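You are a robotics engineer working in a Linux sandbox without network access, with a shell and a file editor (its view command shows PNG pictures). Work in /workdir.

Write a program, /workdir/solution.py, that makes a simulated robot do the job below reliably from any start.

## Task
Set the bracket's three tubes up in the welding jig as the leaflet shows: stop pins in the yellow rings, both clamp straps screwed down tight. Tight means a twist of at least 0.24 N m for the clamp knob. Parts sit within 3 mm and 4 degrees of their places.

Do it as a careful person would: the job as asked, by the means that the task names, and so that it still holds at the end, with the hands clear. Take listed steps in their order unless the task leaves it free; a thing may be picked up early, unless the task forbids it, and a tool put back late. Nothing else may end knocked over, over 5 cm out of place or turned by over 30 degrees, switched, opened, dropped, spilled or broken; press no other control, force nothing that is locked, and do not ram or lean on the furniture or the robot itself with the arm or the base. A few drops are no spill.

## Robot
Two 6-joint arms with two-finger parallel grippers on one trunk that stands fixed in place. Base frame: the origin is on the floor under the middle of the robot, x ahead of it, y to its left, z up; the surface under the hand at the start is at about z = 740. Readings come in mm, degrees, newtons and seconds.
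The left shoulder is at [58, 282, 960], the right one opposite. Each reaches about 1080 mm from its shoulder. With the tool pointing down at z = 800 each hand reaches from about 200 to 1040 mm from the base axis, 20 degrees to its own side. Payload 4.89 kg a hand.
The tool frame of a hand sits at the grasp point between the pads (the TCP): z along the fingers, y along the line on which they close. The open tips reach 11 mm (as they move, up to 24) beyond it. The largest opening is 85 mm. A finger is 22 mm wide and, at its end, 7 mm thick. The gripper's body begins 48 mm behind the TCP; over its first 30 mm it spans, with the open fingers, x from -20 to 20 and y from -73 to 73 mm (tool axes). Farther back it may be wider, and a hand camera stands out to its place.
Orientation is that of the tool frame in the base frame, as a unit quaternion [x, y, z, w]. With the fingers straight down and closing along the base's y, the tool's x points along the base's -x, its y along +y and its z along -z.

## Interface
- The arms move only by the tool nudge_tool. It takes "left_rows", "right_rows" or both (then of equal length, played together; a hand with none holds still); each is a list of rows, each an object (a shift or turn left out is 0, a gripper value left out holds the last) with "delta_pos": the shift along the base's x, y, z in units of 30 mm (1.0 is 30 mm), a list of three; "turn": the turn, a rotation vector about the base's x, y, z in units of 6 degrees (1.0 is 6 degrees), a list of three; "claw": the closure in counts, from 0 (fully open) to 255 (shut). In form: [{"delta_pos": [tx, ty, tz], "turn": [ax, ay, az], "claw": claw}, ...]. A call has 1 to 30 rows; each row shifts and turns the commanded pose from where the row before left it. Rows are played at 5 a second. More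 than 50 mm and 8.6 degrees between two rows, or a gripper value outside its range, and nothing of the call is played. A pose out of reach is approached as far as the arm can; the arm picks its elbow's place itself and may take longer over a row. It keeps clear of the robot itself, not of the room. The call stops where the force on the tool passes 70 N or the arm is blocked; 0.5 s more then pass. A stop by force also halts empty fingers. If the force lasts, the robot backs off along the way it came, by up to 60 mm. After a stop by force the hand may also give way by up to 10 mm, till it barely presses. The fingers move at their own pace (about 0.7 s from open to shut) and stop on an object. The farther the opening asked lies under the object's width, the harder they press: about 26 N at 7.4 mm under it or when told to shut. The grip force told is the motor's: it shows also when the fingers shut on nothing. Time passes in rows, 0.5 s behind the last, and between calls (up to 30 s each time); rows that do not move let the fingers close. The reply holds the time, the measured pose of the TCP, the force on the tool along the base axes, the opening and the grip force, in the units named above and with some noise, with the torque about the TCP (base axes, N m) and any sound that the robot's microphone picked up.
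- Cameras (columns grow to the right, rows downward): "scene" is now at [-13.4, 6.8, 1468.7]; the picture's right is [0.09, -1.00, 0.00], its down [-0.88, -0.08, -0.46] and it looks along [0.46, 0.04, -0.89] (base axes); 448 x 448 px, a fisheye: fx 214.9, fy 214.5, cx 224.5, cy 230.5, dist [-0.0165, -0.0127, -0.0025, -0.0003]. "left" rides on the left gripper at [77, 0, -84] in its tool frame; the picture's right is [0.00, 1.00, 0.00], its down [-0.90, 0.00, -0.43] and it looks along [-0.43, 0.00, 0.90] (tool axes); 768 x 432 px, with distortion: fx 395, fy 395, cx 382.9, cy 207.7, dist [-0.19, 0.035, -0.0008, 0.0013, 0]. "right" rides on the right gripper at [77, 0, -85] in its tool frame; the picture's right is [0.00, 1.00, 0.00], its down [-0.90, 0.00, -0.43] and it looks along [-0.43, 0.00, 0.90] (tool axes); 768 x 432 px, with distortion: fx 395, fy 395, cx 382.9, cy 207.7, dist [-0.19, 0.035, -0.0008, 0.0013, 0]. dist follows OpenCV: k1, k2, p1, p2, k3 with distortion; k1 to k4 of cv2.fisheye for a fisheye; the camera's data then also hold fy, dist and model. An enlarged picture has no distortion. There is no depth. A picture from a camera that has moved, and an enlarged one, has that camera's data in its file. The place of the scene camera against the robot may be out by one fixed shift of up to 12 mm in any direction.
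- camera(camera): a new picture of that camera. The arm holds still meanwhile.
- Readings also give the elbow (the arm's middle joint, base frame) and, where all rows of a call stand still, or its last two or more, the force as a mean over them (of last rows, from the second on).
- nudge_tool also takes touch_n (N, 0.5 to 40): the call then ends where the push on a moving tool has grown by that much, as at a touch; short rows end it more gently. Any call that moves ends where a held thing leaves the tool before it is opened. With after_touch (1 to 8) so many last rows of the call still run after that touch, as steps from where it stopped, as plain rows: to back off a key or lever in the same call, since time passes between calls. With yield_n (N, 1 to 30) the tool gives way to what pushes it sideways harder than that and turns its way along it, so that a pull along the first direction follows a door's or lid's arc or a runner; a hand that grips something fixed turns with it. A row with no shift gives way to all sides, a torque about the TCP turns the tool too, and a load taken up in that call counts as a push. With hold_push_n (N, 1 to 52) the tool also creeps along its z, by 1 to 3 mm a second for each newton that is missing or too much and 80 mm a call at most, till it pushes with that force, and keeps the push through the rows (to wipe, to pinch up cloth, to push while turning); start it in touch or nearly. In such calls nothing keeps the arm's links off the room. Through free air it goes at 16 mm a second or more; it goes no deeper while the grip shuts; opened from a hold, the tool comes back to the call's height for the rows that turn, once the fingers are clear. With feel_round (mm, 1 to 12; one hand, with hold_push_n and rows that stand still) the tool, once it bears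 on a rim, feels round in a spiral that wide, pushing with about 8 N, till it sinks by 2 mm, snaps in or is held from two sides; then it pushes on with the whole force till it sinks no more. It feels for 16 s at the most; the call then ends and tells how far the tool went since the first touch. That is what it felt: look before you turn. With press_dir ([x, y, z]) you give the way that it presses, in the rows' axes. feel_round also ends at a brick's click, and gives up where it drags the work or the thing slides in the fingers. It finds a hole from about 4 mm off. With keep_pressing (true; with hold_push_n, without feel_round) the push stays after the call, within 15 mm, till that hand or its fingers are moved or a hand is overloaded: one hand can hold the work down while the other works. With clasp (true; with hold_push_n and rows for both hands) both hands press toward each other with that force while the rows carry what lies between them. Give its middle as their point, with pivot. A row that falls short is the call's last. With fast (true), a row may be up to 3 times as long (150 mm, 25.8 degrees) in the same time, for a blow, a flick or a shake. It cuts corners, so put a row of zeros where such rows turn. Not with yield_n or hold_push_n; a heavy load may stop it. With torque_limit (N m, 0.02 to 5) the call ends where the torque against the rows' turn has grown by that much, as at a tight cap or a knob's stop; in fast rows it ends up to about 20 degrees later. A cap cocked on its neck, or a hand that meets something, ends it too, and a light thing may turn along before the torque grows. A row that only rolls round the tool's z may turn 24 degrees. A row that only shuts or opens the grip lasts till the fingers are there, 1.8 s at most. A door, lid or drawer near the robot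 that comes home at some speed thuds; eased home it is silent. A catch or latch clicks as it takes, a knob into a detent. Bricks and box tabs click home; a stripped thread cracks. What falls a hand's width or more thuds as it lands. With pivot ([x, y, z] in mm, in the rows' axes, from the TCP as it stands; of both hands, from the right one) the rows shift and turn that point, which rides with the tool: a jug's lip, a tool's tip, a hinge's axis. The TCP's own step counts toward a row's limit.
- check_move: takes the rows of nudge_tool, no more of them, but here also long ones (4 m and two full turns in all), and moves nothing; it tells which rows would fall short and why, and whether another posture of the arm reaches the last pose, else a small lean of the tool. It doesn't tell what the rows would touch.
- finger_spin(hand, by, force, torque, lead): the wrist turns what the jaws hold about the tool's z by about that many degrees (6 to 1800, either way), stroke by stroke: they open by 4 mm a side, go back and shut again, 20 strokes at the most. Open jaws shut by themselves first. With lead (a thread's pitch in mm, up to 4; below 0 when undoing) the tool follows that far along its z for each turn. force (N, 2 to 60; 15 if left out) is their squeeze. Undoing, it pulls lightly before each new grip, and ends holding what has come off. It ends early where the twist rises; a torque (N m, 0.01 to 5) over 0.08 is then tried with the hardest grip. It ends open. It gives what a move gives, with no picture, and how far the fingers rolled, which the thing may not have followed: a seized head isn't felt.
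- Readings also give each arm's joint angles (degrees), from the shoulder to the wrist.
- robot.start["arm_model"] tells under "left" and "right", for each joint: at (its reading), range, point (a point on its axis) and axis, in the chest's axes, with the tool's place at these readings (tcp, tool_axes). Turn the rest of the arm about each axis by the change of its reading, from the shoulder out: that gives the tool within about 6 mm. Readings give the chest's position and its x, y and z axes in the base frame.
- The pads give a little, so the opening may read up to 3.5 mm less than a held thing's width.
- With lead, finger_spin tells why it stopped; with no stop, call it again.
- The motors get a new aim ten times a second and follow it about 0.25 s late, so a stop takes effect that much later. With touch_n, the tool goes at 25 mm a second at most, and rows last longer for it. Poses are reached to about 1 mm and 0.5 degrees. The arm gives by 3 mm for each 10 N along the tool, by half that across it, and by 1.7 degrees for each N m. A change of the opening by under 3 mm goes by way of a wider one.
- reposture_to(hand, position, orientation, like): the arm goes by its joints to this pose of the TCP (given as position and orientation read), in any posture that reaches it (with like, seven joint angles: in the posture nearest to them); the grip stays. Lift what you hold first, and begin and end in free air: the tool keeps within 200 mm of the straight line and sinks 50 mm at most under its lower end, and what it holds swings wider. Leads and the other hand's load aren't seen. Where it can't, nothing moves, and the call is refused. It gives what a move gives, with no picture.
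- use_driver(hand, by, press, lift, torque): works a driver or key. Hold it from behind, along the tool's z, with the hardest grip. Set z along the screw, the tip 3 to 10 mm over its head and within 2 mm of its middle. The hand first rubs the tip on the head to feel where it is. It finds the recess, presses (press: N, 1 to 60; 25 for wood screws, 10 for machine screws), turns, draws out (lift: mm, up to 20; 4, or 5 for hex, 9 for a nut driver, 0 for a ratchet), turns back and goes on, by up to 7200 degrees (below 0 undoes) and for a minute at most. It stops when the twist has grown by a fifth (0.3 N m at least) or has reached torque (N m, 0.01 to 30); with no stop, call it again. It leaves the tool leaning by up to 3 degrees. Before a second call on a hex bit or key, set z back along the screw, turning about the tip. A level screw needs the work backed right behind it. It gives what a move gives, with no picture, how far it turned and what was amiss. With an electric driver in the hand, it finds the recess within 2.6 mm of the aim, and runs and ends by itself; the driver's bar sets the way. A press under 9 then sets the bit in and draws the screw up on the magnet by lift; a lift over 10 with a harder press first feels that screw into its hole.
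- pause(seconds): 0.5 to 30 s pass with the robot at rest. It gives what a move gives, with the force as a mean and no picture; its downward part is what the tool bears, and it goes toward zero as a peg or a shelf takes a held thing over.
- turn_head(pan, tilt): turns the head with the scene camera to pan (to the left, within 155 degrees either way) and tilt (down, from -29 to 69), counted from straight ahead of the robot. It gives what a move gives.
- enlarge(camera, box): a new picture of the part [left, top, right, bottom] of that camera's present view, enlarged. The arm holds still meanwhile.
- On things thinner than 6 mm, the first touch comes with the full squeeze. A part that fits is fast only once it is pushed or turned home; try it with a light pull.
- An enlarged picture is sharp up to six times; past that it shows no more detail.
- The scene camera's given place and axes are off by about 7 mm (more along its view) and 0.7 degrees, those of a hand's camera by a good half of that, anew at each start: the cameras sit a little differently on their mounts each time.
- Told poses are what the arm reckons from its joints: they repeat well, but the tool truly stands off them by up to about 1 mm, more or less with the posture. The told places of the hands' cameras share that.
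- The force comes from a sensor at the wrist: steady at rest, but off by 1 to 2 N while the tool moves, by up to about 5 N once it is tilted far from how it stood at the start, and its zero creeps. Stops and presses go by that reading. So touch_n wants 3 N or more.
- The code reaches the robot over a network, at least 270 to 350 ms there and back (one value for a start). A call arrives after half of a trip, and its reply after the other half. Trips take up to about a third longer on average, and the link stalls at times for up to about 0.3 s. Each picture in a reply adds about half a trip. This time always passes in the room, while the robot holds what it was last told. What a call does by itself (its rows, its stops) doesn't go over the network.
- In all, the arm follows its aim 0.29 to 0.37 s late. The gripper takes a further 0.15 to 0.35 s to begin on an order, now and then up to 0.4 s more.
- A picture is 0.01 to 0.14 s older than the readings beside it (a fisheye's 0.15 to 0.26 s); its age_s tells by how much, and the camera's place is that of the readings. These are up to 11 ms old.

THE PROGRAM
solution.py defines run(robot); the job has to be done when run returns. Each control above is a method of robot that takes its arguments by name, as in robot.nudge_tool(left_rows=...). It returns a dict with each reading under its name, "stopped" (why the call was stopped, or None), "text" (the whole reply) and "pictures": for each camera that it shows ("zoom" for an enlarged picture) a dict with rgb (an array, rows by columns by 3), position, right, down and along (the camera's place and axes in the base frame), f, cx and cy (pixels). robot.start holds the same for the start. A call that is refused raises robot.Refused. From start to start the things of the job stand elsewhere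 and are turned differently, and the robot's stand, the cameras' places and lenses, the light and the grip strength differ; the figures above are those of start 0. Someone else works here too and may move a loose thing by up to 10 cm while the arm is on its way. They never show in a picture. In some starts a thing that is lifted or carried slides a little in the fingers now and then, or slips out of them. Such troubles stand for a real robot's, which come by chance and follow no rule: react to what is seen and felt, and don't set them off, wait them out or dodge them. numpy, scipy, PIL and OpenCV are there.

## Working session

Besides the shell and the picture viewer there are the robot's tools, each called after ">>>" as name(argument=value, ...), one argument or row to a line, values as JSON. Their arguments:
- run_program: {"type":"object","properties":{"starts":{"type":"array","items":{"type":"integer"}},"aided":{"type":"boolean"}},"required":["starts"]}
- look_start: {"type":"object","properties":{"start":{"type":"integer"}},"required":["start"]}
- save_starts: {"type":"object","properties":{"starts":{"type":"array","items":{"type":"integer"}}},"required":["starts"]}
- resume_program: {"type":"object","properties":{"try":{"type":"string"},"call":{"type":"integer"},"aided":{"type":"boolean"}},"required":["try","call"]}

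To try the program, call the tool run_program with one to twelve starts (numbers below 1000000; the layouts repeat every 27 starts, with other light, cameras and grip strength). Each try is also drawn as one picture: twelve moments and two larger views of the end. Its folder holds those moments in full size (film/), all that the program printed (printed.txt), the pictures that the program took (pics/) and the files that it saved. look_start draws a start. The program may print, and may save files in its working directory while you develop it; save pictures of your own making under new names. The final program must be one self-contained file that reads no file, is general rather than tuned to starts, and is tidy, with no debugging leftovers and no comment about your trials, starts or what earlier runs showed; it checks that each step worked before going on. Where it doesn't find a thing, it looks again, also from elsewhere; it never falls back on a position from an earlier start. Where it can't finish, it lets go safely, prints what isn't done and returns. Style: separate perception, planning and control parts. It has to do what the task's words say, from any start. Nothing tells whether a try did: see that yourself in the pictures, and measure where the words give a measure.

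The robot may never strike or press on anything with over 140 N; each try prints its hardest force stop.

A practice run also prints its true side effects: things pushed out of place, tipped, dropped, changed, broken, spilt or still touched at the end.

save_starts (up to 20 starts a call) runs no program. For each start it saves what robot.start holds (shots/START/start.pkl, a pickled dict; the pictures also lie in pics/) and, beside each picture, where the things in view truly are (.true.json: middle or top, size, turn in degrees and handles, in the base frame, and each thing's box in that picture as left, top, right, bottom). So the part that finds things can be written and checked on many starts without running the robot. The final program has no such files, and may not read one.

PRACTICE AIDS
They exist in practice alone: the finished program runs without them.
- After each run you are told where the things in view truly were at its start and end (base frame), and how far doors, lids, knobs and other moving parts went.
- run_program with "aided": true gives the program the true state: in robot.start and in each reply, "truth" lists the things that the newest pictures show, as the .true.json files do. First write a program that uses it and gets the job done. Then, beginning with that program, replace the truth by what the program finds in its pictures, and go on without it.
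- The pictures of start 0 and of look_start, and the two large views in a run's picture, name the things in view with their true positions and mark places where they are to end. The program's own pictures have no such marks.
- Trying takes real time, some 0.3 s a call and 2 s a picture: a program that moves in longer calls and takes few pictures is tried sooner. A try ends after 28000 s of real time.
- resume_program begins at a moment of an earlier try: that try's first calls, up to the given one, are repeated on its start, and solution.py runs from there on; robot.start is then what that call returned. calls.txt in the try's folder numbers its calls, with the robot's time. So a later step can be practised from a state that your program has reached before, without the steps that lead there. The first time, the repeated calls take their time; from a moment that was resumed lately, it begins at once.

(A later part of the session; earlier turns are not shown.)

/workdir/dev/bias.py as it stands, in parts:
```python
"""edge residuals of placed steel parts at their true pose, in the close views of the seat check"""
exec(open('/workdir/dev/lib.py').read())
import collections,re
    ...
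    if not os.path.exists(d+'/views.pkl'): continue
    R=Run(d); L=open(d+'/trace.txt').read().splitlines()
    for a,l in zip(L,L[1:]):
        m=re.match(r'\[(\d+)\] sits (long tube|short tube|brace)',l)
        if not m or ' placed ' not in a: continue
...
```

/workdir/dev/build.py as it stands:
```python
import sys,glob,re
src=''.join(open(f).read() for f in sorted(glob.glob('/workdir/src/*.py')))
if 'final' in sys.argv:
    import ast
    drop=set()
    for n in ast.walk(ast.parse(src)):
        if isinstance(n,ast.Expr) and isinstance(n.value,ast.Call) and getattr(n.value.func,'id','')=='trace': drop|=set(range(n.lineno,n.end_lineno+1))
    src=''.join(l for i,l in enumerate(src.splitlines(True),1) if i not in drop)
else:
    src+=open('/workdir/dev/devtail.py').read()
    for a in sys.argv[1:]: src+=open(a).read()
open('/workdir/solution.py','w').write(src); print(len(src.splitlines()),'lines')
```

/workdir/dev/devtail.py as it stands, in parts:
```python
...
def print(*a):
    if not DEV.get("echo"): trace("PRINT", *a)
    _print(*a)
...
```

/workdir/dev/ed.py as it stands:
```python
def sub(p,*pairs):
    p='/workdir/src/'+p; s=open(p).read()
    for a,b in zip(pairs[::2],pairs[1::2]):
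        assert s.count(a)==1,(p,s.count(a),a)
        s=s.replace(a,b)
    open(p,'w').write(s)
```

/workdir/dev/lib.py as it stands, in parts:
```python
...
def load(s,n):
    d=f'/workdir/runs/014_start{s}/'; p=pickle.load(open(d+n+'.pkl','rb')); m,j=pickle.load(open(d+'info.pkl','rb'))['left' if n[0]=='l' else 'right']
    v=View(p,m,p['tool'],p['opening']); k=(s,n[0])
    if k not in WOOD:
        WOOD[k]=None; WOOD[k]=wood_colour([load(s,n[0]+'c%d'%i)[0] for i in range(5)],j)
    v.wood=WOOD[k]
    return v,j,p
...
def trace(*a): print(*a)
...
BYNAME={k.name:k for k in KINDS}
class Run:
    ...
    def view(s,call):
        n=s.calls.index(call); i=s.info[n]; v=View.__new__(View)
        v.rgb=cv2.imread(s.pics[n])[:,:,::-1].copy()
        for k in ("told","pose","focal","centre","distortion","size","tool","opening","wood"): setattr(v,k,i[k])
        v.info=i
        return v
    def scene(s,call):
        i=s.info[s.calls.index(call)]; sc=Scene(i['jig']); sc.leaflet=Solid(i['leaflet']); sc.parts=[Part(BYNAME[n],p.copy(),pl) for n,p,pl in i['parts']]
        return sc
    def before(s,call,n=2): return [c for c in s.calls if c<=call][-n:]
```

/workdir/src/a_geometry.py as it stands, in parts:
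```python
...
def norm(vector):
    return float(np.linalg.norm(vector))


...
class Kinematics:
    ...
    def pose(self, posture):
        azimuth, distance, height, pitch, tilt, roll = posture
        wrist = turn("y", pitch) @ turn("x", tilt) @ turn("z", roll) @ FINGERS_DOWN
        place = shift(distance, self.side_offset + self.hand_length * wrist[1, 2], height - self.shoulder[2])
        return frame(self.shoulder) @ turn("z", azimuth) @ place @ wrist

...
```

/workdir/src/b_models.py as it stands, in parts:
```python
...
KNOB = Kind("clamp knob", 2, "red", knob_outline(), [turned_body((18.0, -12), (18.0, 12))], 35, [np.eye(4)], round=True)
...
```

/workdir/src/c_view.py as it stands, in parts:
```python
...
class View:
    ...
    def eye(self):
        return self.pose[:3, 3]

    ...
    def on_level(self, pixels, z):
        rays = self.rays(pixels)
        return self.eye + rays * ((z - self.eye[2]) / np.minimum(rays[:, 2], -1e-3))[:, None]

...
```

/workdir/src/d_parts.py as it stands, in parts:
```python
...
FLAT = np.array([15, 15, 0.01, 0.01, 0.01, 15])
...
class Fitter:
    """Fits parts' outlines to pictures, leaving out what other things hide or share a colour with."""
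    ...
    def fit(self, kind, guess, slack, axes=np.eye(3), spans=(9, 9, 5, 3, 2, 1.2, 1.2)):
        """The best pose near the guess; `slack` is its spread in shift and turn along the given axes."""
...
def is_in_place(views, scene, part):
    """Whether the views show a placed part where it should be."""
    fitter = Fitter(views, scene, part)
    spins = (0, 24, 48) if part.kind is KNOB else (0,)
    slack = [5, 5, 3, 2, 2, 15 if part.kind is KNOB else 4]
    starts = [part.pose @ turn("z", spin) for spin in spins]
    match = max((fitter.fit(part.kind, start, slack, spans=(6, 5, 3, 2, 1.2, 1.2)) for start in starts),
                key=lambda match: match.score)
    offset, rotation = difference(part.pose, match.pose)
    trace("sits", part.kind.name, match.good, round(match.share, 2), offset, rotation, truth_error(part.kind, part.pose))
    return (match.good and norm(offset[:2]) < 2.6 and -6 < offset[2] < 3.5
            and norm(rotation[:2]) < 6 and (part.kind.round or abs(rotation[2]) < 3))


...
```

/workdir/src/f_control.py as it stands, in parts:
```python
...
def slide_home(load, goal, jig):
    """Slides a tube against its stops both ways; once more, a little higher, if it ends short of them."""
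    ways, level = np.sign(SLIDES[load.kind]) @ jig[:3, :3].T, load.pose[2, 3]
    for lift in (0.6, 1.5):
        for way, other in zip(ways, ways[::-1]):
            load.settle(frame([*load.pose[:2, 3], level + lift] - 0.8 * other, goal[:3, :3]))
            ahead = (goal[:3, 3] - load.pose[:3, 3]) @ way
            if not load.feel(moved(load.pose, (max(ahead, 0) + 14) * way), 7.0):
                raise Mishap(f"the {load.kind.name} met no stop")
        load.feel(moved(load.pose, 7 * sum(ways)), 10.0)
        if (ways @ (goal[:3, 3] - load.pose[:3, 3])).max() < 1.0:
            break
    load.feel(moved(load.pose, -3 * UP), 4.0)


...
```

```bash
cd /workdir && cat > dev/bias2.py <<'EOF'
exec(open('/workdir/dev/lib.py').read())
import collections,re
fits=collections.defaultdict(list)
for d in sorted(glob.glob('/workdir/runs/'+sys.argv[1])):
    R=Run(d); L=open(d+'/trace.txt').read().splitlines()
    for a,l in zip(L,L[1:]):
        m=re.match(r'\[(\d+)\] sits (long tube|short tube|brace)',l)
        if not m: continue
        c=int(m[1]); k=BYNAME[m[2]]; V=[R.view(x) for x in R.before(c)]; sc=R.scene(c)
        part=[p for p in sc.parts if p.kind is k][0]
        far=V[0].eye[2]-756>235
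        F=Fitter(V,sc,part); row=[]
        for slack in ([5,5,3,2,2,4],[5,5,0.01,0.01,0.01,4]):
            m=F.fit(k,part.pose,slack,spans=(6,5,3,2,1.2,1.2)); row+=list(m.pose[:2,3]-part.pose[:2,3])
        fits[k.name,far].append(row)
        if norm(row[2:])>1.6: print(d[-11:],c,k.name,far,np.array(row),l[l.index('TRUE'):] if 'TRUE' in l else '')
np.set_printoptions(precision=2)
for k,A in sorted(fits.items()):
    A=np.array(A); print(k,len(A),'mean',A.mean(0),'sd',A.std(0))
EOF
python dev/bias2.py '02[567]_*'
```

```text
025_start54 290 short tube True [-1.6  0.3 -1.8  0.4] TRUE-this [-1.4  0.1  0.2] yaw 0 tilt 0
025_start54 464 short tube True [-2.   0.1 -1.9  0.3] TRUE-this [-1.4  0.1  0.2] yaw 0 tilt 0
025_start55 281 short tube True [-1.8  0.2 -2.2  0.6] TRUE-this [0.3 0.6 0.3] yaw -0 tilt 0
025_start55 454 short tube True [-1.1  0.3 -1.6  0.7] TRUE-this [0.3 0.6 0.3] yaw -0 tilt 0
025_start58 303 short tube True [-1.6  0.4 -2.   0.9] TRUE-this [-0.3  0.9 -0.2] yaw 0 tilt 0
025_start58 471 short tube True [-1.6  0.7 -1.5  1. ] TRUE-this [-0.3  0.9 -0.2] yaw 0 tilt 0
025_start64 278 short tube True [-1.8  0.4 -2.2  1.2] TRUE-this [0.8 0.3 0.3] yaw -0 tilt 0
025_start64 457 long tube True [0.9 0.9 1.6 0.8] TRUE-this [ 0.7 -0.3  0.3] yaw -0 tilt 0
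025_start64 457 short tube True [-1.7  0.5 -1.8  0.8] TRUE-this [0.8 0.3 0.3] yaw -0 tilt 0
025_start65 132 long tube False [-2.  -0.1 -1.9  0.3] TRUE-this [-2.  -0.2 -0.1] yaw 0 tilt 0
025_start66 286 long tube True [1.2 1.1 1.7 0.3] TRUE-this [ 0.5 -0.   0.2] yaw 0 tilt 0
025_start66 286 short tube True [-2.   0.4 -2.3  1. ] TRUE-this [0.5 0.4 0.2] yaw 0 tilt 0
025_start66 457 short tube True [-1.8  0.  -2.   0.1] TRUE-this [0.5 0.4 0.2] yaw 0 tilt 0
025_start78 290 short tube True [-3.2  0.6 -3.1  1. ] TRUE-this [-0.8  0.7 -0.1] yaw -0 tilt 0
025_start78 295 short tube False [-1.9  0.5 -1.6  0.5] TRUE-this [-0.8  0.7 -0.1] yaw -0 tilt 0
025_start78 466 long tube True [1.2 0.5 1.5 1. ] TRUE-this [ 0.1  0.2 -0.1] yaw -0 tilt 0
025_start78 466 short tube True [-2.1  0.5 -2.2  1.1] TRUE-this [-0.8  0.7 -0.1] yaw -0 tilt 0
025_start79 452 short tube True [-2.1  1.2 -1.8  1.1] TRUE-this [-1.   0.8  0.1] yaw 0 tilt 0
026_start56 271 short tube True [-2.4  0.4 -2.7  0.7] TRUE-this [-0.9 -0.1  0.1] yaw 0 tilt 0
026_start56 443 short tube True [-2.5  0.5 -2.7  0.6] TRUE-this [-0.9 -0.1  0.1] yaw 0 tilt 0
026_start57 265 short tube True [-2.6  0.3 -2.7  0.5] TRUE-this [-0.2 -0.3 -0. ] yaw 0 tilt 0
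026_start57 487 short tube True [-3.2  0.4 -3.7  0.6] TRUE-this [-0.2 -0.3 -0. ] yaw 0 tilt 0
026_start57 492 short tube False [-1.5  0.9 -1.5  1. ] TRUE-this [-0.2 -0.3 -0. ] yaw 0 tilt 0
026_start60 288 short tube True [-2.4  0.7 -2.1  0.8] TRUE-this [-1.1  0.2  0.2] yaw 0 tilt 0
026_start61 349 short tube True [-2.2  0.2 -2.7  0.8] TRUE-this [-0.7 -0.   0.6] yaw -0 tilt 0
026_start61 526 short tube True [-1.6  0.5 -1.6  0.7] TRUE-this [-0.7 -0.   0.6] yaw -0 tilt 0
026_start62 314 long tube True [ 1.3  0.6  1.7 -0.1] TRUE-this [-0.7 -0.4 -0.1] yaw 0 tilt 90
026_start62 314 short tube True [-1.7  1.3 -1.6  1.1] TRUE-this [-1.  -0.2 -0.1] yaw -1 tilt 0
026_start62 551 short tube True [-1.3  0.4 -1.5  0.7] TRUE-this [-1.  -0.2 -0.1] yaw -1 tilt 0
026_start63 267 short tube True [-1.7  0.5 -1.8  0.7] TRUE-this [ 0.6  0.7 -0.5] yaw -0 tilt 0
026_start92 276 short tube True [-1.6  0.3 -1.8  0.6] TRUE-this [-0.8  0.4  0.1] yaw 0 tilt 0
026_start92 519 short tube True [-1.3  0.3 -1.7  0.7] TRUE-this [-0.8  0.4  0.1] yaw 0 tilt 0
027_start67 293 short tube True [-2.   0.9 -2.   0.9] TRUE-this [-0.5  0.1 -0.7] yaw -1 tilt 0
027_start67 501 short tube True [-1.5  0.7 -1.4  0.9] TRUE-this [-0.5  0.1 -0.7] yaw -1 tilt 0
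027_start68 290 short tube True [-1.9  0.6 -1.9  0.7] TRUE-this [-0.3  0.6  0.1] yaw -0 tilt 0
027_start69 278 short tube True [-2.2  0.6 -2.2  0.8] TRUE-this [0.2 0.2 0.6] yaw -0 tilt 0
027_start69 486 long tube True [0.9 0.8 1.4 0.9] TRUE-this [ 0.2 -0.3  0.6] yaw -0 tilt 0
027_start69 486 short tube True [-1.6  0.4 -1.8  0.7] TRUE-this [0.2 0.2 0.6] yaw -0 tilt 0
027_start70 115 long tube False [ 0.6 -2.2  0.5 -2.3] TRUE-this [ 0.  -2.7  0. ] yaw 0 tilt 0
027_start70 271 long tube True [ 1.3 -2.   1.7 -2.3] TRUE-this [ 0.  -2.7  0. ] yaw 0 tilt 0
027_start70 271 short tube True [-2.4  0.6 -2.4  0.8] TRUE-this [-0.2  0.6  0. ] yaw 0 tilt 90
027_start70 448 long tube True [ 0.9 -3.   1.  -2.9] TRUE-this [ 0.  -2.7  0. ] yaw 0 tilt 0
027_start70 452 long tube False [ 0.7 -2.4  0.6 -2.5] TRUE-this [ 0.  -2.7  0. ] yaw 0 tilt 0
027_start71 270 short tube True [-2.3 -0.1 -2.9  0.5] TRUE-this [ 0.2 -0.1  0.3] yaw -0 tilt 0
027_start71 439 long tube True [1.2 0.1 1.4 0.8] TRUE-this [ 0.  -0.7  0.3] yaw -0 tilt 0
027_start71 439 short tube True [-3.1  0.3 -3.4  0.6] TRUE-this [ 0.2 -0.1  0.3] yaw -0 tilt 0
027_start72 263 short tube True [-2.2  0.4 -2.3  0.6] TRUE-this [-0.3 -0.7  0.4] yaw 0 tilt 0
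027_start72 433 long tube True [0.7 1.2 1.1 1.2] TRUE-this [-0.2 -1.2  0.4] yaw 0 tilt 0
027_start72 433 short tube True [-1.4  0.5 -1.6  0.8] TRUE-this [-0.3 -0.7  0.4] yaw 0 tilt 0
027_start73 266 short tube True [-2.   0.5 -2.5  0.9] TRUE-this [-0.4  0.6  0.2] yaw -0 tilt 0
027_start73 434 short tube True [-2.1  0.5 -2.4  1.1] TRUE-this [-0.4  0.6  0.2] yaw -0 tilt 0
027_start74 272 short tube True [-2.   0.3 -2.6  0.8] TRUE-this [-0.2 -0.3 -0.6] yaw -0 tilt 0
027_start74 442 short tube True [-2.7  0.4 -3.1  0.8] TRUE-this [-0.2 -0.3 -0.6] yaw -0 tilt 0
('brace', np.False_) 31 mean [-0.03  0.05  0.09  0.12] sd [0.29 0.27 0.26 0.25]
('brace', np.True_) 43 mean [-0.11 -0.12  0.05  0.04] sd [0.26 0.24 0.19 0.2 ]
('long tube', np.False_) 25 mean [0.19 0.05 0.25 0.2 ] sd [0.57 0.74 0.55 0.79]
('long tube', np.True_) 48 mean [0.9  0.2  1.26 0.28] sd [0.24 0.69 0.22 0.69]
('short tube', np.False_) 29 mean [-1.26 -0.01 -0.78  0.12] sd [0.39 0.38 0.33 0.35]
('short tube', np.True_) 47 mean [-1.86  0.48 -1.98  0.75] sd [0.58 0.25 0.69 0.22]
```

```bash
cd /workdir && python - <<'EOF'
exec(open('dev/ed.py').read())
sub('f_control.py',
'''    """Slides a tube against its stops both ways; once more, a little higher, if it ends short of them."""
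''',
'''    """Slides a tube against its stops both ways, and again a little higher until it goes no farther."""
''',
'''    for lift in (0.6, 1.5):
''',
'''    for lift in (0.6, 1.2, 1.8):
        before = load.pose[:3, 3]
''',
'''        if (ways @ (goal[:3, 3] - load.pose[:3, 3])).max() < 1.0:
''',
'''        if (ways @ (load.pose[:3, 3] - before)).max() < 1.0:
''')
sub('d_parts.py',
'''    """Whether the views show a placed part where it should be."""
''',
'''    """Whether the views show a placed part where it should be; a tube's seat has been felt already."""
''',
'''    slack = [5, 5, 3, 2, 2, 15 if part.kind is KNOB else 4]
''',
'''    seating = FLAT[2:5] if part.kind.colour == "steel" else (3, 2, 2)
    slack = [5, 5, *seating, 15 if part.kind is KNOB else 4]
''',
'''    return (match.good and norm(offset[:2]) < 2.6 and -6 < offset[2] < 3.5
''',
'''    return (match.good and abs(offset @ part.pose[:3, 0]) < 2.1 and norm(offset[:2]) < 2.6 and -6 < offset[2] < 3.5
''')
EOF
cat > dev/sits2.py <<'EOF'
"""re-judges every seat check of the runs with the present code"""
exec(open('/workdir/dev/lib.py').read())
import collections,re
last=[]
def trace(*a): last[:]=a
n=collections.Counter()
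for d in sorted(glob.glob('/workdir/runs/'+sys.argv[1])):
    R=Run(d); seen=set()
    for l in open(d+'/trace.txt').read().splitlines():
        m=re.match(r'\[(\d+)\] sits (long tube|short tube|brace|clamp strap) True',l)
        if not m or (m[1],m[2]) in seen: continue
        seen.add((m[1],m[2])); c=int(m[1]); k=BYNAME[m[2]]; V=[R.view(x) for x in R.before(c)]; sc=R.scene(c)
        far=V[0].eye[2]-756>235
        mid=np.mean([v.on_level(v.centre,780)[0] for v in V],0)
        ps=[p for p in sc.parts if p.kind is k and p.placed]
        for part in ps if far else ps[-1:]:
            ok=is_in_place(V,sc,part); n[k.name,bool(far),bool(ok)]+=1
            if not ok and not far: print(d[-11:],c,*last)
            if not far: n['min share '+k.name]=min(n.get('min share '+k.name,1),last[3])
for k in sorted(n,key=str): print(k,n[k])
EOF
python dev/sits2.py '02[567]_*'
cat > dev/check.py <<'EOF'
"""final true places of an aided run against the targets"""
import sys,glob,pickle,numpy as np
T={'long leg tube':[(75,-12.5,768,90)],'short leg tube':[(-25,100,768,0)],'mitred brace':[(18.66,43.66,768,-45)],'stop pin':[(100,-75,766,None),(-50,125,766,None),(0,25,766,None)],
   'clamp strap':[(37.5,-106.8,785,0),(-85,62.5,785,90)],'clamp knob':[(37.5,-106.8,801,None),(-85,62.5,801,None)]}
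for d in sorted(glob.glob('/workdir/runs/'+sys.argv[1]+'*')):
    st,log=pickle.load(open(d+'/log.pkl','rb')); jig=pickle.load(open(d+'/views.pkl','rb'))[-1]['jig']
    J=np.array([813.2+50*round((jig[0,3]-813)/50),50*round(jig[1,3]/50)-0.2])
    tr=[o['truth'] for n,kw,o in log if n=='camera' and o.get('truth')][-2:]
    out=[]
    for name,ts in T.items():
        for x,y,z,yaw in ts:
            c=[t for q in tr for t in q if t['name']==name]
            if not c: out.append(name+' unseen'); continue
            t=min(c,key=lambda t:np.hypot(*(np.array(t['centre'][:2])-J-(x,y))))
            e=np.array(t['centre'])-(*J,0)-(x,y,z); a=0 if yaw is None else (t['yaw']-yaw+90)%180-90
            out.append((round(float(np.linalg.norm(e)),1),abs(a),name))
    print(d[-14:],max(o for o in out if not isinstance(o,str)),'max yaw',max(o[1] for o in out if not isinstance(o,str)),[o for o in out if isinstance(o,str)])
EOF
python dev/check.py 02[567]
```

```text
026_start62 310 sits clamp strap False 0.0 [0. 0. 0.] [0. 0. 0.] 
027_start67 289 sits clamp strap False 1.0 [-0.2  0.  -0. ] [ 0.  0. -0.] 
027_start69 274 sits clamp strap False 1.0 [-1. -0. -0.] [-0.   0.   0.1] 
027_start70 452 sits long tube True 0.91 [ 0.6 -2.5 -0. ] [-0.  -0.   0.2] 
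('brace', False, True) 7
('brace', True, True) 43
('clamp strap', False, False) 3
('clamp strap', False, True) 28
('clamp strap', True, True) 82
('long tube', False, False) 1
('long tube', True, False) 2
('long tube', True, True) 46
('short tube', False, True) 5
('short tube', True, False) 20
('short tube', True, True) 27
min share brace 0.96
min share clamp strap 0.0
min share long tube 0.91
min share short tube 0.92
ns/025_start54 (0.8, 0, 'stop pin') max yaw 1.0 []
ns/025_start55 (1.0, 0.0, 'mitred brace') max yaw 0.0 []
ns/025_start58 (1.0, 1.0, 'mitred brace') max yaw 1.0 []
ns/025_start64 (1.0, 1.0, 'mitred brace') max yaw 1.0 []
ns/025_start65 (1.1, 0, 'stop pin') max yaw 1.0 []
ns/025_start66 (1.0, 0.0, 'mitred brace') max yaw 0.0 []
ns/025_start78 (1.2, 0.0, 'short leg tube') max yaw 0.0 []
ns/025_start79 (1.2, 0.0, 'short leg tube') max yaw 0.0 []
ns/026_start56 (1.2, 0.0, 'clamp strap') max yaw 0.0 []
ns/026_start57 (1.0, 1.0, 'mitred brace') max yaw 1.0 []
ns/026_start59 (1.7, 1.0, 'clamp strap') max yaw 1.0 []
ns/026_start60 (1.0, 0.0, 'mitred brace') max yaw 0.0 []
ns/026_start61 (1.2, 0.0, 'clamp strap') max yaw 1.0 []
ns/026_start62 (1.0, 0.0, 'mitred brace') max yaw 1.0 []
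ns/026_start63 (1.0, 0.0, 'mitred brace') max yaw 0.0 []
ns/026_start92 (1.1, 0.0, 'clamp strap') max yaw 0.0 []
ns/027_start67 (1.0, 1.0, 'mitred brace') max yaw 1.0 []
ns/027_start68 (1.2, 0.0, 'clamp strap') max yaw 1.0 []
ns/027_start69 (1.3, 0.0, 'clamp strap') max yaw 1.0 []
ns/027_start70 (3.3, 0.0, 'long leg tube') max yaw 0.0 []
ns/027_start71 (1.0, 0.0, 'mitred brace') max yaw 0.0 []
ns/027_start72 (1.1, 0.0, 'clamp strap') max yaw 1.0 []
ns/027_start73 (0.8, 0, 'stop pin') max yaw 0.0 []
ns/027_start74 (1.2, 0.0, 'clamp strap') max yaw 1.0 []
```

```bash
cd /workdir && python - <<'EOF'
s=open('dev/sits2.py').read()
s=s.replace("for part in ps if far else ps[-1:]:","for part in ps if far else [min([p for p in sc.parts if p.kind is k],key=lambda p:norm((p.centre-mid)[:2]))]:")
open('dev/sits2.py','w').write(s)
EOF
python dev/sits2.py '02[567]_*'; grep -n -A16 "^def slide_home" src/f_control.py
```

```text
027_start70 115 sits long tube True 0.94 [ 0.5 -2.3 -0. ] [-0.  0.  0.] 
027_start70 452 sits long tube True 0.91 [ 0.6 -2.5 -0. ] [-0.  -0.   0.2] 
('brace', False, True) 31
('brace', True, True) 43
('clamp strap', False, True) 55
('clamp strap', True, True) 82
('long tube', False, False) 2
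('long tube', False, True) 23
('long tube', True, False) 2
('long tube', True, True) 46
('short tube', False, True) 29
('short tube', True, False) 20
('short tube', True, True) 27
min share brace 0.85
min share clamp strap 0.94
min share long tube 0.91
min share short tube 0.86
208:def slide_home(load, goal, jig):
209-    """Slides a tube against its stops both ways, and again a little higher until it goes no farther."""
210-    ways, level = np.sign(SLIDES[load.kind]) @ jig[:3, :3].T, load.pose[2, 3]
211-    for lift in (0.6, 1.2, 1.8):
212-        before = load.pose[:3, 3]
213-        for way, other in zip(ways, ways[::-1]):
214-            load.settle(frame([*load.pose[:2, 3], level + lift] - 0.8 * other, goal[:3, :3]))
215-            ahead = (goal[:3, 3] - load.pose[:3, 3]) @ way
216-            if not load.feel(moved(load.pose, (max(ahead, 0) + 14) * way), 7.0):
217-                raise Mishap(f"the {load.kind.name} met no stop")
218-        load.feel(moved(load.pose, 7 * sum(ways)), 10.0)
219-        if (ways @ (load.pose[:3, 3] - before)).max() < 1.0:
220-            break
221-    load.feel(moved(load.pose, -3 * UP), 4.0)
222-
223-
224-def insert(load, goal, aside, free_height):
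```

```bash
cd /workdir && python dev/build.py && python dev/lint.py; wc -l src/*.py; ls; ls runs 2>/dev/null | tail -5
```

```text
2150 lines
undefined set()
blank runs []
   170 src/a_geometry.py
   228 src/b_models.py
   199 src/c_view.py
   423 src/d_parts.py
   383 src/e_plan.py
   297 src/f_control.py
   398 src/g_job.py
  2098 total
bak
dev
pics
runs
shots
solution.py
src
start0
027_start71
027_start72
027_start73
027_start74
cut
```

```bash
cd /workdir && cat src/g_job.py
```

```text
# ======================================================================================
# The job
# ======================================================================================


@dataclass(eq=False)
class Step:
    """A part's place in the jig, and how far aside of it the part is lowered to clear its neighbours."""
    name: str
    kind: Kind
    place: np.ndarray
    aside: tuple = (0, 0, 0)

    def targets(self, jig):
        options = equivalents(self.kind, jig @ self.place)
        if self.kind is LONG:
            options += [(set_on(LONG, frame(pose[:3, 3], turn("y", -lean)[:3, :3] @ pose[:3, :3]), jig[2, 3]), lean)
                        for pose, _ in options for lean in (5, 10, 15)]
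        return options


STEPS = [
    Step("stop pin for the long tube", PIN, frame(RINGS[0] + 17.5 * UP)),
    Step("stop pin for the short tube", PIN, frame(RINGS[1] + 17.5 * UP)),
    Step("long tube", LONG, shift(75, -12.5, 12.5) @ turn("z", 90), -sum(SLIDES[LONG])),
    Step("short tube", SHORT, shift(-25, 100, 12.5), -sum(SLIDES[SHORT])),
    Step("brace", BRACE, shift(18.66, 43.66, 12.5) @ turn("z", -45), -sum(SLIDES[BRACE])),
    Step("stop pin for the brace", PIN, frame(RINGS[2] + 17.5 * UP), (-2, -2, 0)),
    Step("strap on the long tube", STRAP, CLAMPS[0] @ shift(0, 0, 29)),
    Step("strap on the short tube", STRAP, CLAMPS[1] @ shift(0, 0, 29)),
    Step("knob on the long tube's strap", KNOB, CLAMPS[0] @ shift(0, 0, 52)),
    Step("knob on the short tube's strap", KNOB, CLAMPS[1] @ shift(0, 0, 52)),
]
FREE_HEIGHTS = {PIN: 14.0, STRAP: STUD_TOP - 25, KNOB: STUD_TOP - 40}
SCREWED_DOWN = 7.0
TRIES = 12


class Job:
    def __init__(self, robot):
        link = Link(robot)
        self.arms = {name: Arm(link, name) for name in ("right", "left")}
        self.reach = {name: arm.kinematics for name, arm in self.arms.items()}
        self.arm = self.arms["left"]
        self.scene = Scene(shift(850, 20, 756))
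        self.done, self.amiss = {}, set()
        self.last_seen, self.troubled = self.scene.jig[:3, 3], False
        self.slants = cycle((20, -40, 70, 0))

    # ---- getting about

    def travel(self, tool, opening=None):
        arm = self.arm
        load = None if arm.load is None else apply(arm.load.in_hand, arm.load.kind.skin)
        route = plan_route(self.scene, arm.kinematics, arm.pose, tool, max(arm.opening, opening or 0), load)
        if route is None:
            raise Mishap("there is no way past the leaflet")
        arm.follow(route, opening)

    def park(self):
        side = np.sign(self.arm.kinematics.shoulder[1])
        self.travel(moved(FINGERS_DOWN, (560, side * 500, 1080)), WIDEST)

    def stand_back(self):
        side = np.sign(self.arm.kinematics.shoulder[1])
        self.travel(moved(FINGERS_DOWN, (self.scene.jig[0, 3] - 220, side * 60, 1150)), WIDEST)
        return True

    def use(self, hand):
        """Makes this the working arm; the other waits at its side."""
        if self.arm.name != hand:
            self.park()
            self.arm = self.arms[hand]
        return self.arm

    # ---- looking

    def find_jig(self):
        for place in ((680, -60, 1120), (660, 60, 1100), (720, -160, 1100), (760, 0, 1060)):
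            self.travel(moved(turn("z", 10) @ FINGERS_DOWN, place), WIDEST)
            view = self.arm.look()
            jig = match_holes(view, self.scene.jig, (180, 220), range(-20, 21, 2))
            if len(Sighting.of(view, jig).places) >= 8:
                self.scene = Scene(jig)
                return
        raise Mishap("the jig is not to be seen")

    def calibrate_camera(self):
        """Learns how the working arm's camera sits by looking at the jig from five sides; returns jig and views."""
        arm, jig = self.arm, self.scene.jig
        sightings = []
        for tool in calibration_poses(arm.kinematics, jig):
            self.travel(tool, WIDEST)
            sightings.append(Sighting.of(arm.look(), jig))
        sightings = [sighting for sighting in sightings if len(sighting.places) >= 6]
        if len(sightings) < 3:
            raise Mishap(f"the {arm.name} camera does not show the jig well enough")
        arm.mount, jig = calibrate(sightings, jig)
        views = [sighting.view for sighting in sightings]
        for view in views:
            view.pose = view.told @ arm.mount
        arm.wood = wood_colour(views, jig)
        for view in views:
            view.wood = arm.wood
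        return jig, views

    def get_bearings(self):
        self.use("right")
        self.find_jig()
        first, views = self.calibrate_camera()
        self.scene = Scene(first)
        self.use("left")
        second, more = self.calibrate_camera()
        self.scene = Scene(between(first, second, 0.5))
        leaflet = find_leaflet(views + more, self.scene.jig)
        trace("jig", self.scene.jig[:3, 3], first[:3, 3] - second[:3, 3], "leaflet", None if leaflet is None else leaflet[:2, 3])
        if leaflet is not None:
            self.scene.leaflet = LEAFLET.at(leaflet)
        self.search(KINDS, apply(self.scene.jig, (0, 500, 0)))
        return True

    def look_over(self, points, distance, across, hand=None):
        """Two views of the points, from either side along `across`."""
        def looks(name):
            plans = [plan_look(self.scene, self.reach[name], self.arms[name].pose, points, side * across - UP, distance)
                     for side in (0.5, -0.5)]
            return sorted(plans, key=lambda plan: plan[1])

        hands = [hand] if hand else list(self.arms)
        hand = min(hands, key=lambda name: sum(cost for _, cost in looks(name)) + 12 * (name != self.arm.name))
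        views = []
        for tool, _ in looks(hand):
            if tool is not None:
                self.use(hand)
                self.travel(tool, WIDEST)
                view = self.arm.look()
                view.pose = self.scene.jig @ inverse(jig_from_here(view, self.scene.jig)) @ view.pose
                views.append(view)
        return views

    def inspect(self, kind, pose, hand=None, aslant=0):
        """Two close views of a part's place, from both its sides."""
        across = turn("z", aslant + (0 if kind.round else heading(pose[:3, 0])))[:3, 1]
        return self.look_over(apply(pose, kind.points), 170 + np.ptp(kind.points[:, 0]) / 5, across, hand)

    def search(self, kinds, near, anew=False):
        """Looks over the bench piece by piece, from `near` outward, until none of these kinds is missing.

        A search anew looks from other sides than before, and makes do with a partial sight of a part.
        """
        centres = apply(self.scene.jig, corners((-90, 150), (-380, 0, 380), [0]))
        across = 0.85 * turn("z", next(self.slants))[:3, 0] if anew else np.array([0, 0.5, 0])
        for centre in sorted(centres, key=lambda centre: norm((centre - near) * [0.3, 1, 0])):
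            if not set(kinds) & set(self.scene.missing()):
                return
            refresh(self.look_over(centre + corners((-125, 125), (-210, 210), [0]), 380, across), self.scene, anew)
            trace("search", centre, [(p.kind.name[-5:], p.centre.round().tolist(), round(lean_of(p.kind, p.pose))) for p in self.scene.parts if not p.placed])

    def look_again(self, kind):
        """Finds a part that is no longer where it was: first close by, then all over the bench."""
        near = np.array([*self.last_seen[:2], self.scene.jig[2, 3]])
        if kind in self.scene.missing():
            refresh(self.look_over(near + corners((-90, 90), (-130, 130), [0]), 290, np.array([0, 0.8, 0])), self.scene)
        self.search([kind], near)
        if not self.scene.loose(kind):
            self.search([kind], near, anew=True)

    def see_load(self):
        """Looks where the held part truly is, for it may have slid in the fingers; returns the view."""
        load, view = self.arm.load, self.arm.look()
        match = fit_in_hand(view, self.scene, load.kind, load.pose)
        trace("in hand", match.good, round(match.share, 2), *(np.round(v, 1) for v in difference(load.pose, match.pose)), "jig", jig_from_here(view, self.scene.jig)[:3, 3] - self.scene.jig[:3, 3], truth_error(load.kind, match.pose))
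        if match.good:
            load.pose = match.pose
        return view

    def sits(self, part):
        """Whether the pictures show a placed part where it should be; a second pair of them has to confirm a no."""
        return any(is_in_place(self.inspect(part.kind, part.pose, aslant=aslant), self.scene, part)
                   for aslant in (0, 50))

    # ---- handling a part

    def choose(self, parts, targets):
        """Of the loose parts, the one that is easiest to bring to its targets, and the hand for it."""
        plans = {part: plan_move(self.scene, self.reach, part, targets(part)) for part in parts}
        costs = {part: plan.cost + 10 * (not plan.final) + 2 * (plan.hand != self.arm.name)
                 for part, plan in plans.items() if plan is not None}
        part = min(parts, key=lambda part: costs.get(part, np.inf))
        return part, plans[part].hand if part in costs else None

    def pick(self, parts, targets):
        """Takes one of the parts in hand; returns where it is to go, and whether that is one of its targets."""
        part, hand = self.choose(parts, targets)
        self.last_seen = part.centre
        refresh(self.inspect(part.kind, part.pose, hand), self.scene)
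        if part not in self.scene.parts:
            raise Mishap(f"the {part.kind.name} is no longer where it was")
        plan = plan_move(self.scene, self.reach, part, targets(part))
        if plan is None:
            self.make_room(part)
            raise Mishap(f"the {part.kind.name} could not be gripped where it lay")
        arm, tool = self.use(plan.hand), plan.source @ plan.hold
        self.travel(tool @ shift(0, 0, -APPROACH), plan.opening)
        match = Fitter([arm.look()], self.scene, part).fit(part.kind, part.pose, [3, 3, 0.5, 0.01, 0.01, 3])
        trace("pick", part.kind.name, part.centre, round(lean_of(part.kind, part.pose)), plan.hand, plan.final, round(plan.cost, 1),
              "tilt", round(angle_between(tool[:3, 2], -UP)), "corr", match.pose[:3, 3] - part.centre, round(match.share, 2), truth_error(part.kind, match.pose))
        if not match.good or norm(match.pose[:3, 3] - part.centre) > 5:
            raise Mishap(f"the {part.kind.name} has been moved")
        target, tool = plan.target @ inverse(plan.source) @ part.pose, match.pose @ inverse(part.pose) @ tool
        self.scene.tried += list(finger_places(tool))
        close_in(arm, part.kind, tool)
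        close = Fitter([arm.look()], self.scene, part).fit(part.kind, match.pose, [2, 2, 0.5, 0.01, 0.01, 2])
        trace("close", close.good, round(close.share, 2), close.seen, close.pose[:3, 3] - match.pose[:3, 3])
        if close.share < 0.45 or not (close.good or part.kind.round):
            raise Mishap(f"the {part.kind.name} has been moved")
        self.scene.parts.remove(part)
        take(arm, part.kind, tool, match.pose, plan.final)
        return target, plan.final

    def make_room(self, part):
        """Pushes a part to where it can be gripped; failing that, notes that its loose neighbours have to go."""
        push = plan_push(self.scene, self.reach, part)
        if push is None:
            for other in self.scene.parts:
                other.in_the_way |= other is not part and not other.placed and part.gap_to(other) < 35
            return
        trace("push", part.kind.name, part.centre, push.hand, push.by, "tilt", round(angle_between(push.tool[:3, 2], -UP)))
        arm = self.use(push.hand)
        self.travel(moved(push.tool, 50 * UP), 0)
        shove(arm, push.tool, push.by)
        part.pose = moved(part.pose, push.by)

    def place(self, step, target):
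        load, aside = self.arm.load, self.scene.jig[:3, :3] @ step.aside
        self.travel(load.tool_for(lifted(self.scene, step.kind, moved(target, aside))))
        jig = jig_from_here(self.see_load(), self.scene.jig)
        goal = jig @ inverse(self.scene.jig) @ target
        if step.kind.round:
            goal = frame(goal[:3, 3]) @ turn("z", heading(load.pose[:3, 0]))
        load.settle(lifted(self.scene, step.kind, moved(goal, aside)))
        if step.kind in FREE_HEIGHTS:
            insert(load, goal, aside, FREE_HEIGHTS[step.kind])
        else:
            lower_tube(load, goal, aside)
        if load.height_over(goal) > 3:
            self.see_load()
        if load.height_over(goal) > 4.5:
            raise Mishap(f"the {step.kind.name} stuck {load.height_over(goal):.0f} mm over its seat")
        if step.kind not in FREE_HEIGHTS:
            slide_home(load, goal, jig)
        trace("placed", load.pose[:3, 3] - goal[:3, 3], self.arm.reading("wrist_force"))
        let_go(self.arm)

    def put_aside(self, pose):
        load = self.arm.load
        self.travel(load.tool_for(lifted(self.scene, load.kind, pose)))
        set_down(load, pose)
        rest = set_on(load.kind, levelled(load.kind, load.pose), self.scene.jig[2, 3] + BENCH_LEVEL)
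        self.scene.parts.append(Part(load.kind, rest))
        let_go(self.arm)

    def tighten(self, knob):
        stroke = plan_stroke(self.scene, self.reach, knob)
        if stroke is None:
            raise Mishap("neither hand can turn the knob")
        arm = self.use(stroke.hand)
        hold = turn("z", (stroke.first + stroke.last) / 2) @ stroke.hold
        self.travel(frame(knob.centre) @ hold @ shift(0, 0, -APPROACH), KNOB.width + 11)
        centre = apply(jig_from_here(arm.look(), self.scene.jig) @ inverse(self.scene.jig), knob.centre)
        close_in(arm, KNOB, frame(centre) @ hold)
        Screwing(arm, stroke, centre).tighten()
        let_go(arm)

    def recover(self):
        """Gets the working hand empty and clear of things, whatever it was doing."""
        arm, load = self.arm, self.arm.load
        if load is not None:
            self.last_seen, load.least_width = load.pose[:3, 3], THINNEST_GRIP
        if load is not None and load.held and not arm.feel(moved(arm.pose, 30 * UP), 15.0):
            spot = plan_set_down(self.scene, arm.kinematics, Part(load.kind, load.pose), load.in_hand)
            self.put_aside(load.origin if spot is None else spot)
        elif load is not None or height_of_hand(self.scene, arm.pose) < CLEAR_LEVEL - 20:
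            let_go(arm)

    # ---- the steps

    def claim(self, step):
        """The part at the step's place, if the pictures show that it sits there; else it is loose or gone."""
        part = Part(step.kind, self.scene.jig @ step.place)
        self.scene.parts.append(part)
        part.placed = self.sits(part)
        if not part.placed:
            refresh(self.inspect(part.kind, part.pose), self.scene)
        return part if part.placed else None

    def fetch(self, step):
        """Makes the next move that brings a part to the step's place; returns the part once it sits there."""
        centre = apply(self.scene.jig, step.place[:3, 3])
        lost_over_it = step.kind in self.scene.missing() and norm((self.last_seen - centre)[:2]) < 15
        part = self.claim(step) if step.kind.round and lost_over_it else None
        if part is not None:
            return part
        self.look_again(step.kind)
        strays = self.scene.strays()
        in_the_way = [part for part in self.scene.parts
                      if part.in_the_way or (part in strays and part.kind is not step.kind)]
        if in_the_way:
            self.put_aside(self.pick(in_the_way, partial(spare_places, self.scene))[0])
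            return None
        parts = strays or self.scene.loose(step.kind)
        if not parts:
            raise Mishap(f"no {step.kind.name} is to be seen")
        target, final = self.pick(parts, lambda part: step.targets(self.scene.jig))
        if not final:
            self.put_aside(target)
            return None
        self.place(step, target)
        self.last_seen, part = centre, self.claim(step)
        if part is None:
            raise Mishap(f"the {step.name} does not sit in its place")
        return part

    def do(self, step):
        """Works on the step, and tells whether it is done."""
        if step in self.done:
            return True
        trace("==", step.name, self.arm.link.readings["clock"])
        part = next((part for part in self.scene.parts if part.placed and part not in self.done.values()), None)
        part = part or self.fetch(step)
        if part is None:
            return False
        if step.kind is KNOB:
            self.tighten(part)
            part.pose = moved(self.scene.jig @ step.place, -SCREWED_DOWN * UP)
            if not self.sits(part):
                raise Mishap(f"the {step.name} is tight but not down on its strap")
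        self.done[step] = part
        return True

    def resting_on(self, step):
        """The step, and the later ones whose parts would have to come out with its part."""
        steps = [step]
        for later in STEPS[STEPS.index(step) + 1:]:
            if later in self.done and any(self.done[later].gap_to(self.done[earlier]) < 3 for earlier in steps):
                steps.append(later)
        return steps

    def review(self):
        """Looks over the whole jig, and takes back the steps whose parts have been disturbed."""
        views = self.look_over(apply(self.scene.jig, PLATE.points), 300, np.array([0, 0.7, 0]))
        for step in STEPS:
            part = self.done.get(step)
            if part is not None and not is_in_place(views, self.scene, part) and not self.sits(part):
                print(f"Trouble: the {step.name} has been disturbed.")
                self.last_seen, steps = part.centre, self.resting_on(step)
                if any(later.kind is KNOB for later in steps):
                    self.amiss.add(step)
                else:
                    for later in steps:
                        self.done.pop(later).placed = False
        return True

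    def attempt(self, action, *arguments):
        """Repeats an action, clearing up after each mishap, until it tells that it is done or the tries are used up."""
        for _ in range(TRIES):
            try:
                if self.troubled:
                    self.recover()
                    self.troubled = False
                if action(*arguments):
                    return True
            except Mishap as mishap:
                print(f"Trouble: {mishap}.")
                self.troubled = True
        return False

    def carry_out(self, steps):
        """Does the steps in their order until a review finds them all done."""
        for _ in range(3):
            if not all(self.attempt(self.do, step) for step in steps) or not self.attempt(self.review):
                break
            if all(step in self.done for step in steps):
                return True
        return False

    def run(self):
        if self.attempt(self.get_bearings) and self.carry_out([step for step in STEPS if step.kind is not KNOB]):
            self.carry_out(STEPS)
        self.attempt(self.stand_back)
        undone = [step.name for step in STEPS if step not in self.done or step in self.amiss]
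        print("Not done: " + ", ".join(undone) + "." if undone else "The bracket is set up and both knobs are tight.")


def run(robot):
    Job(robot).run()
```

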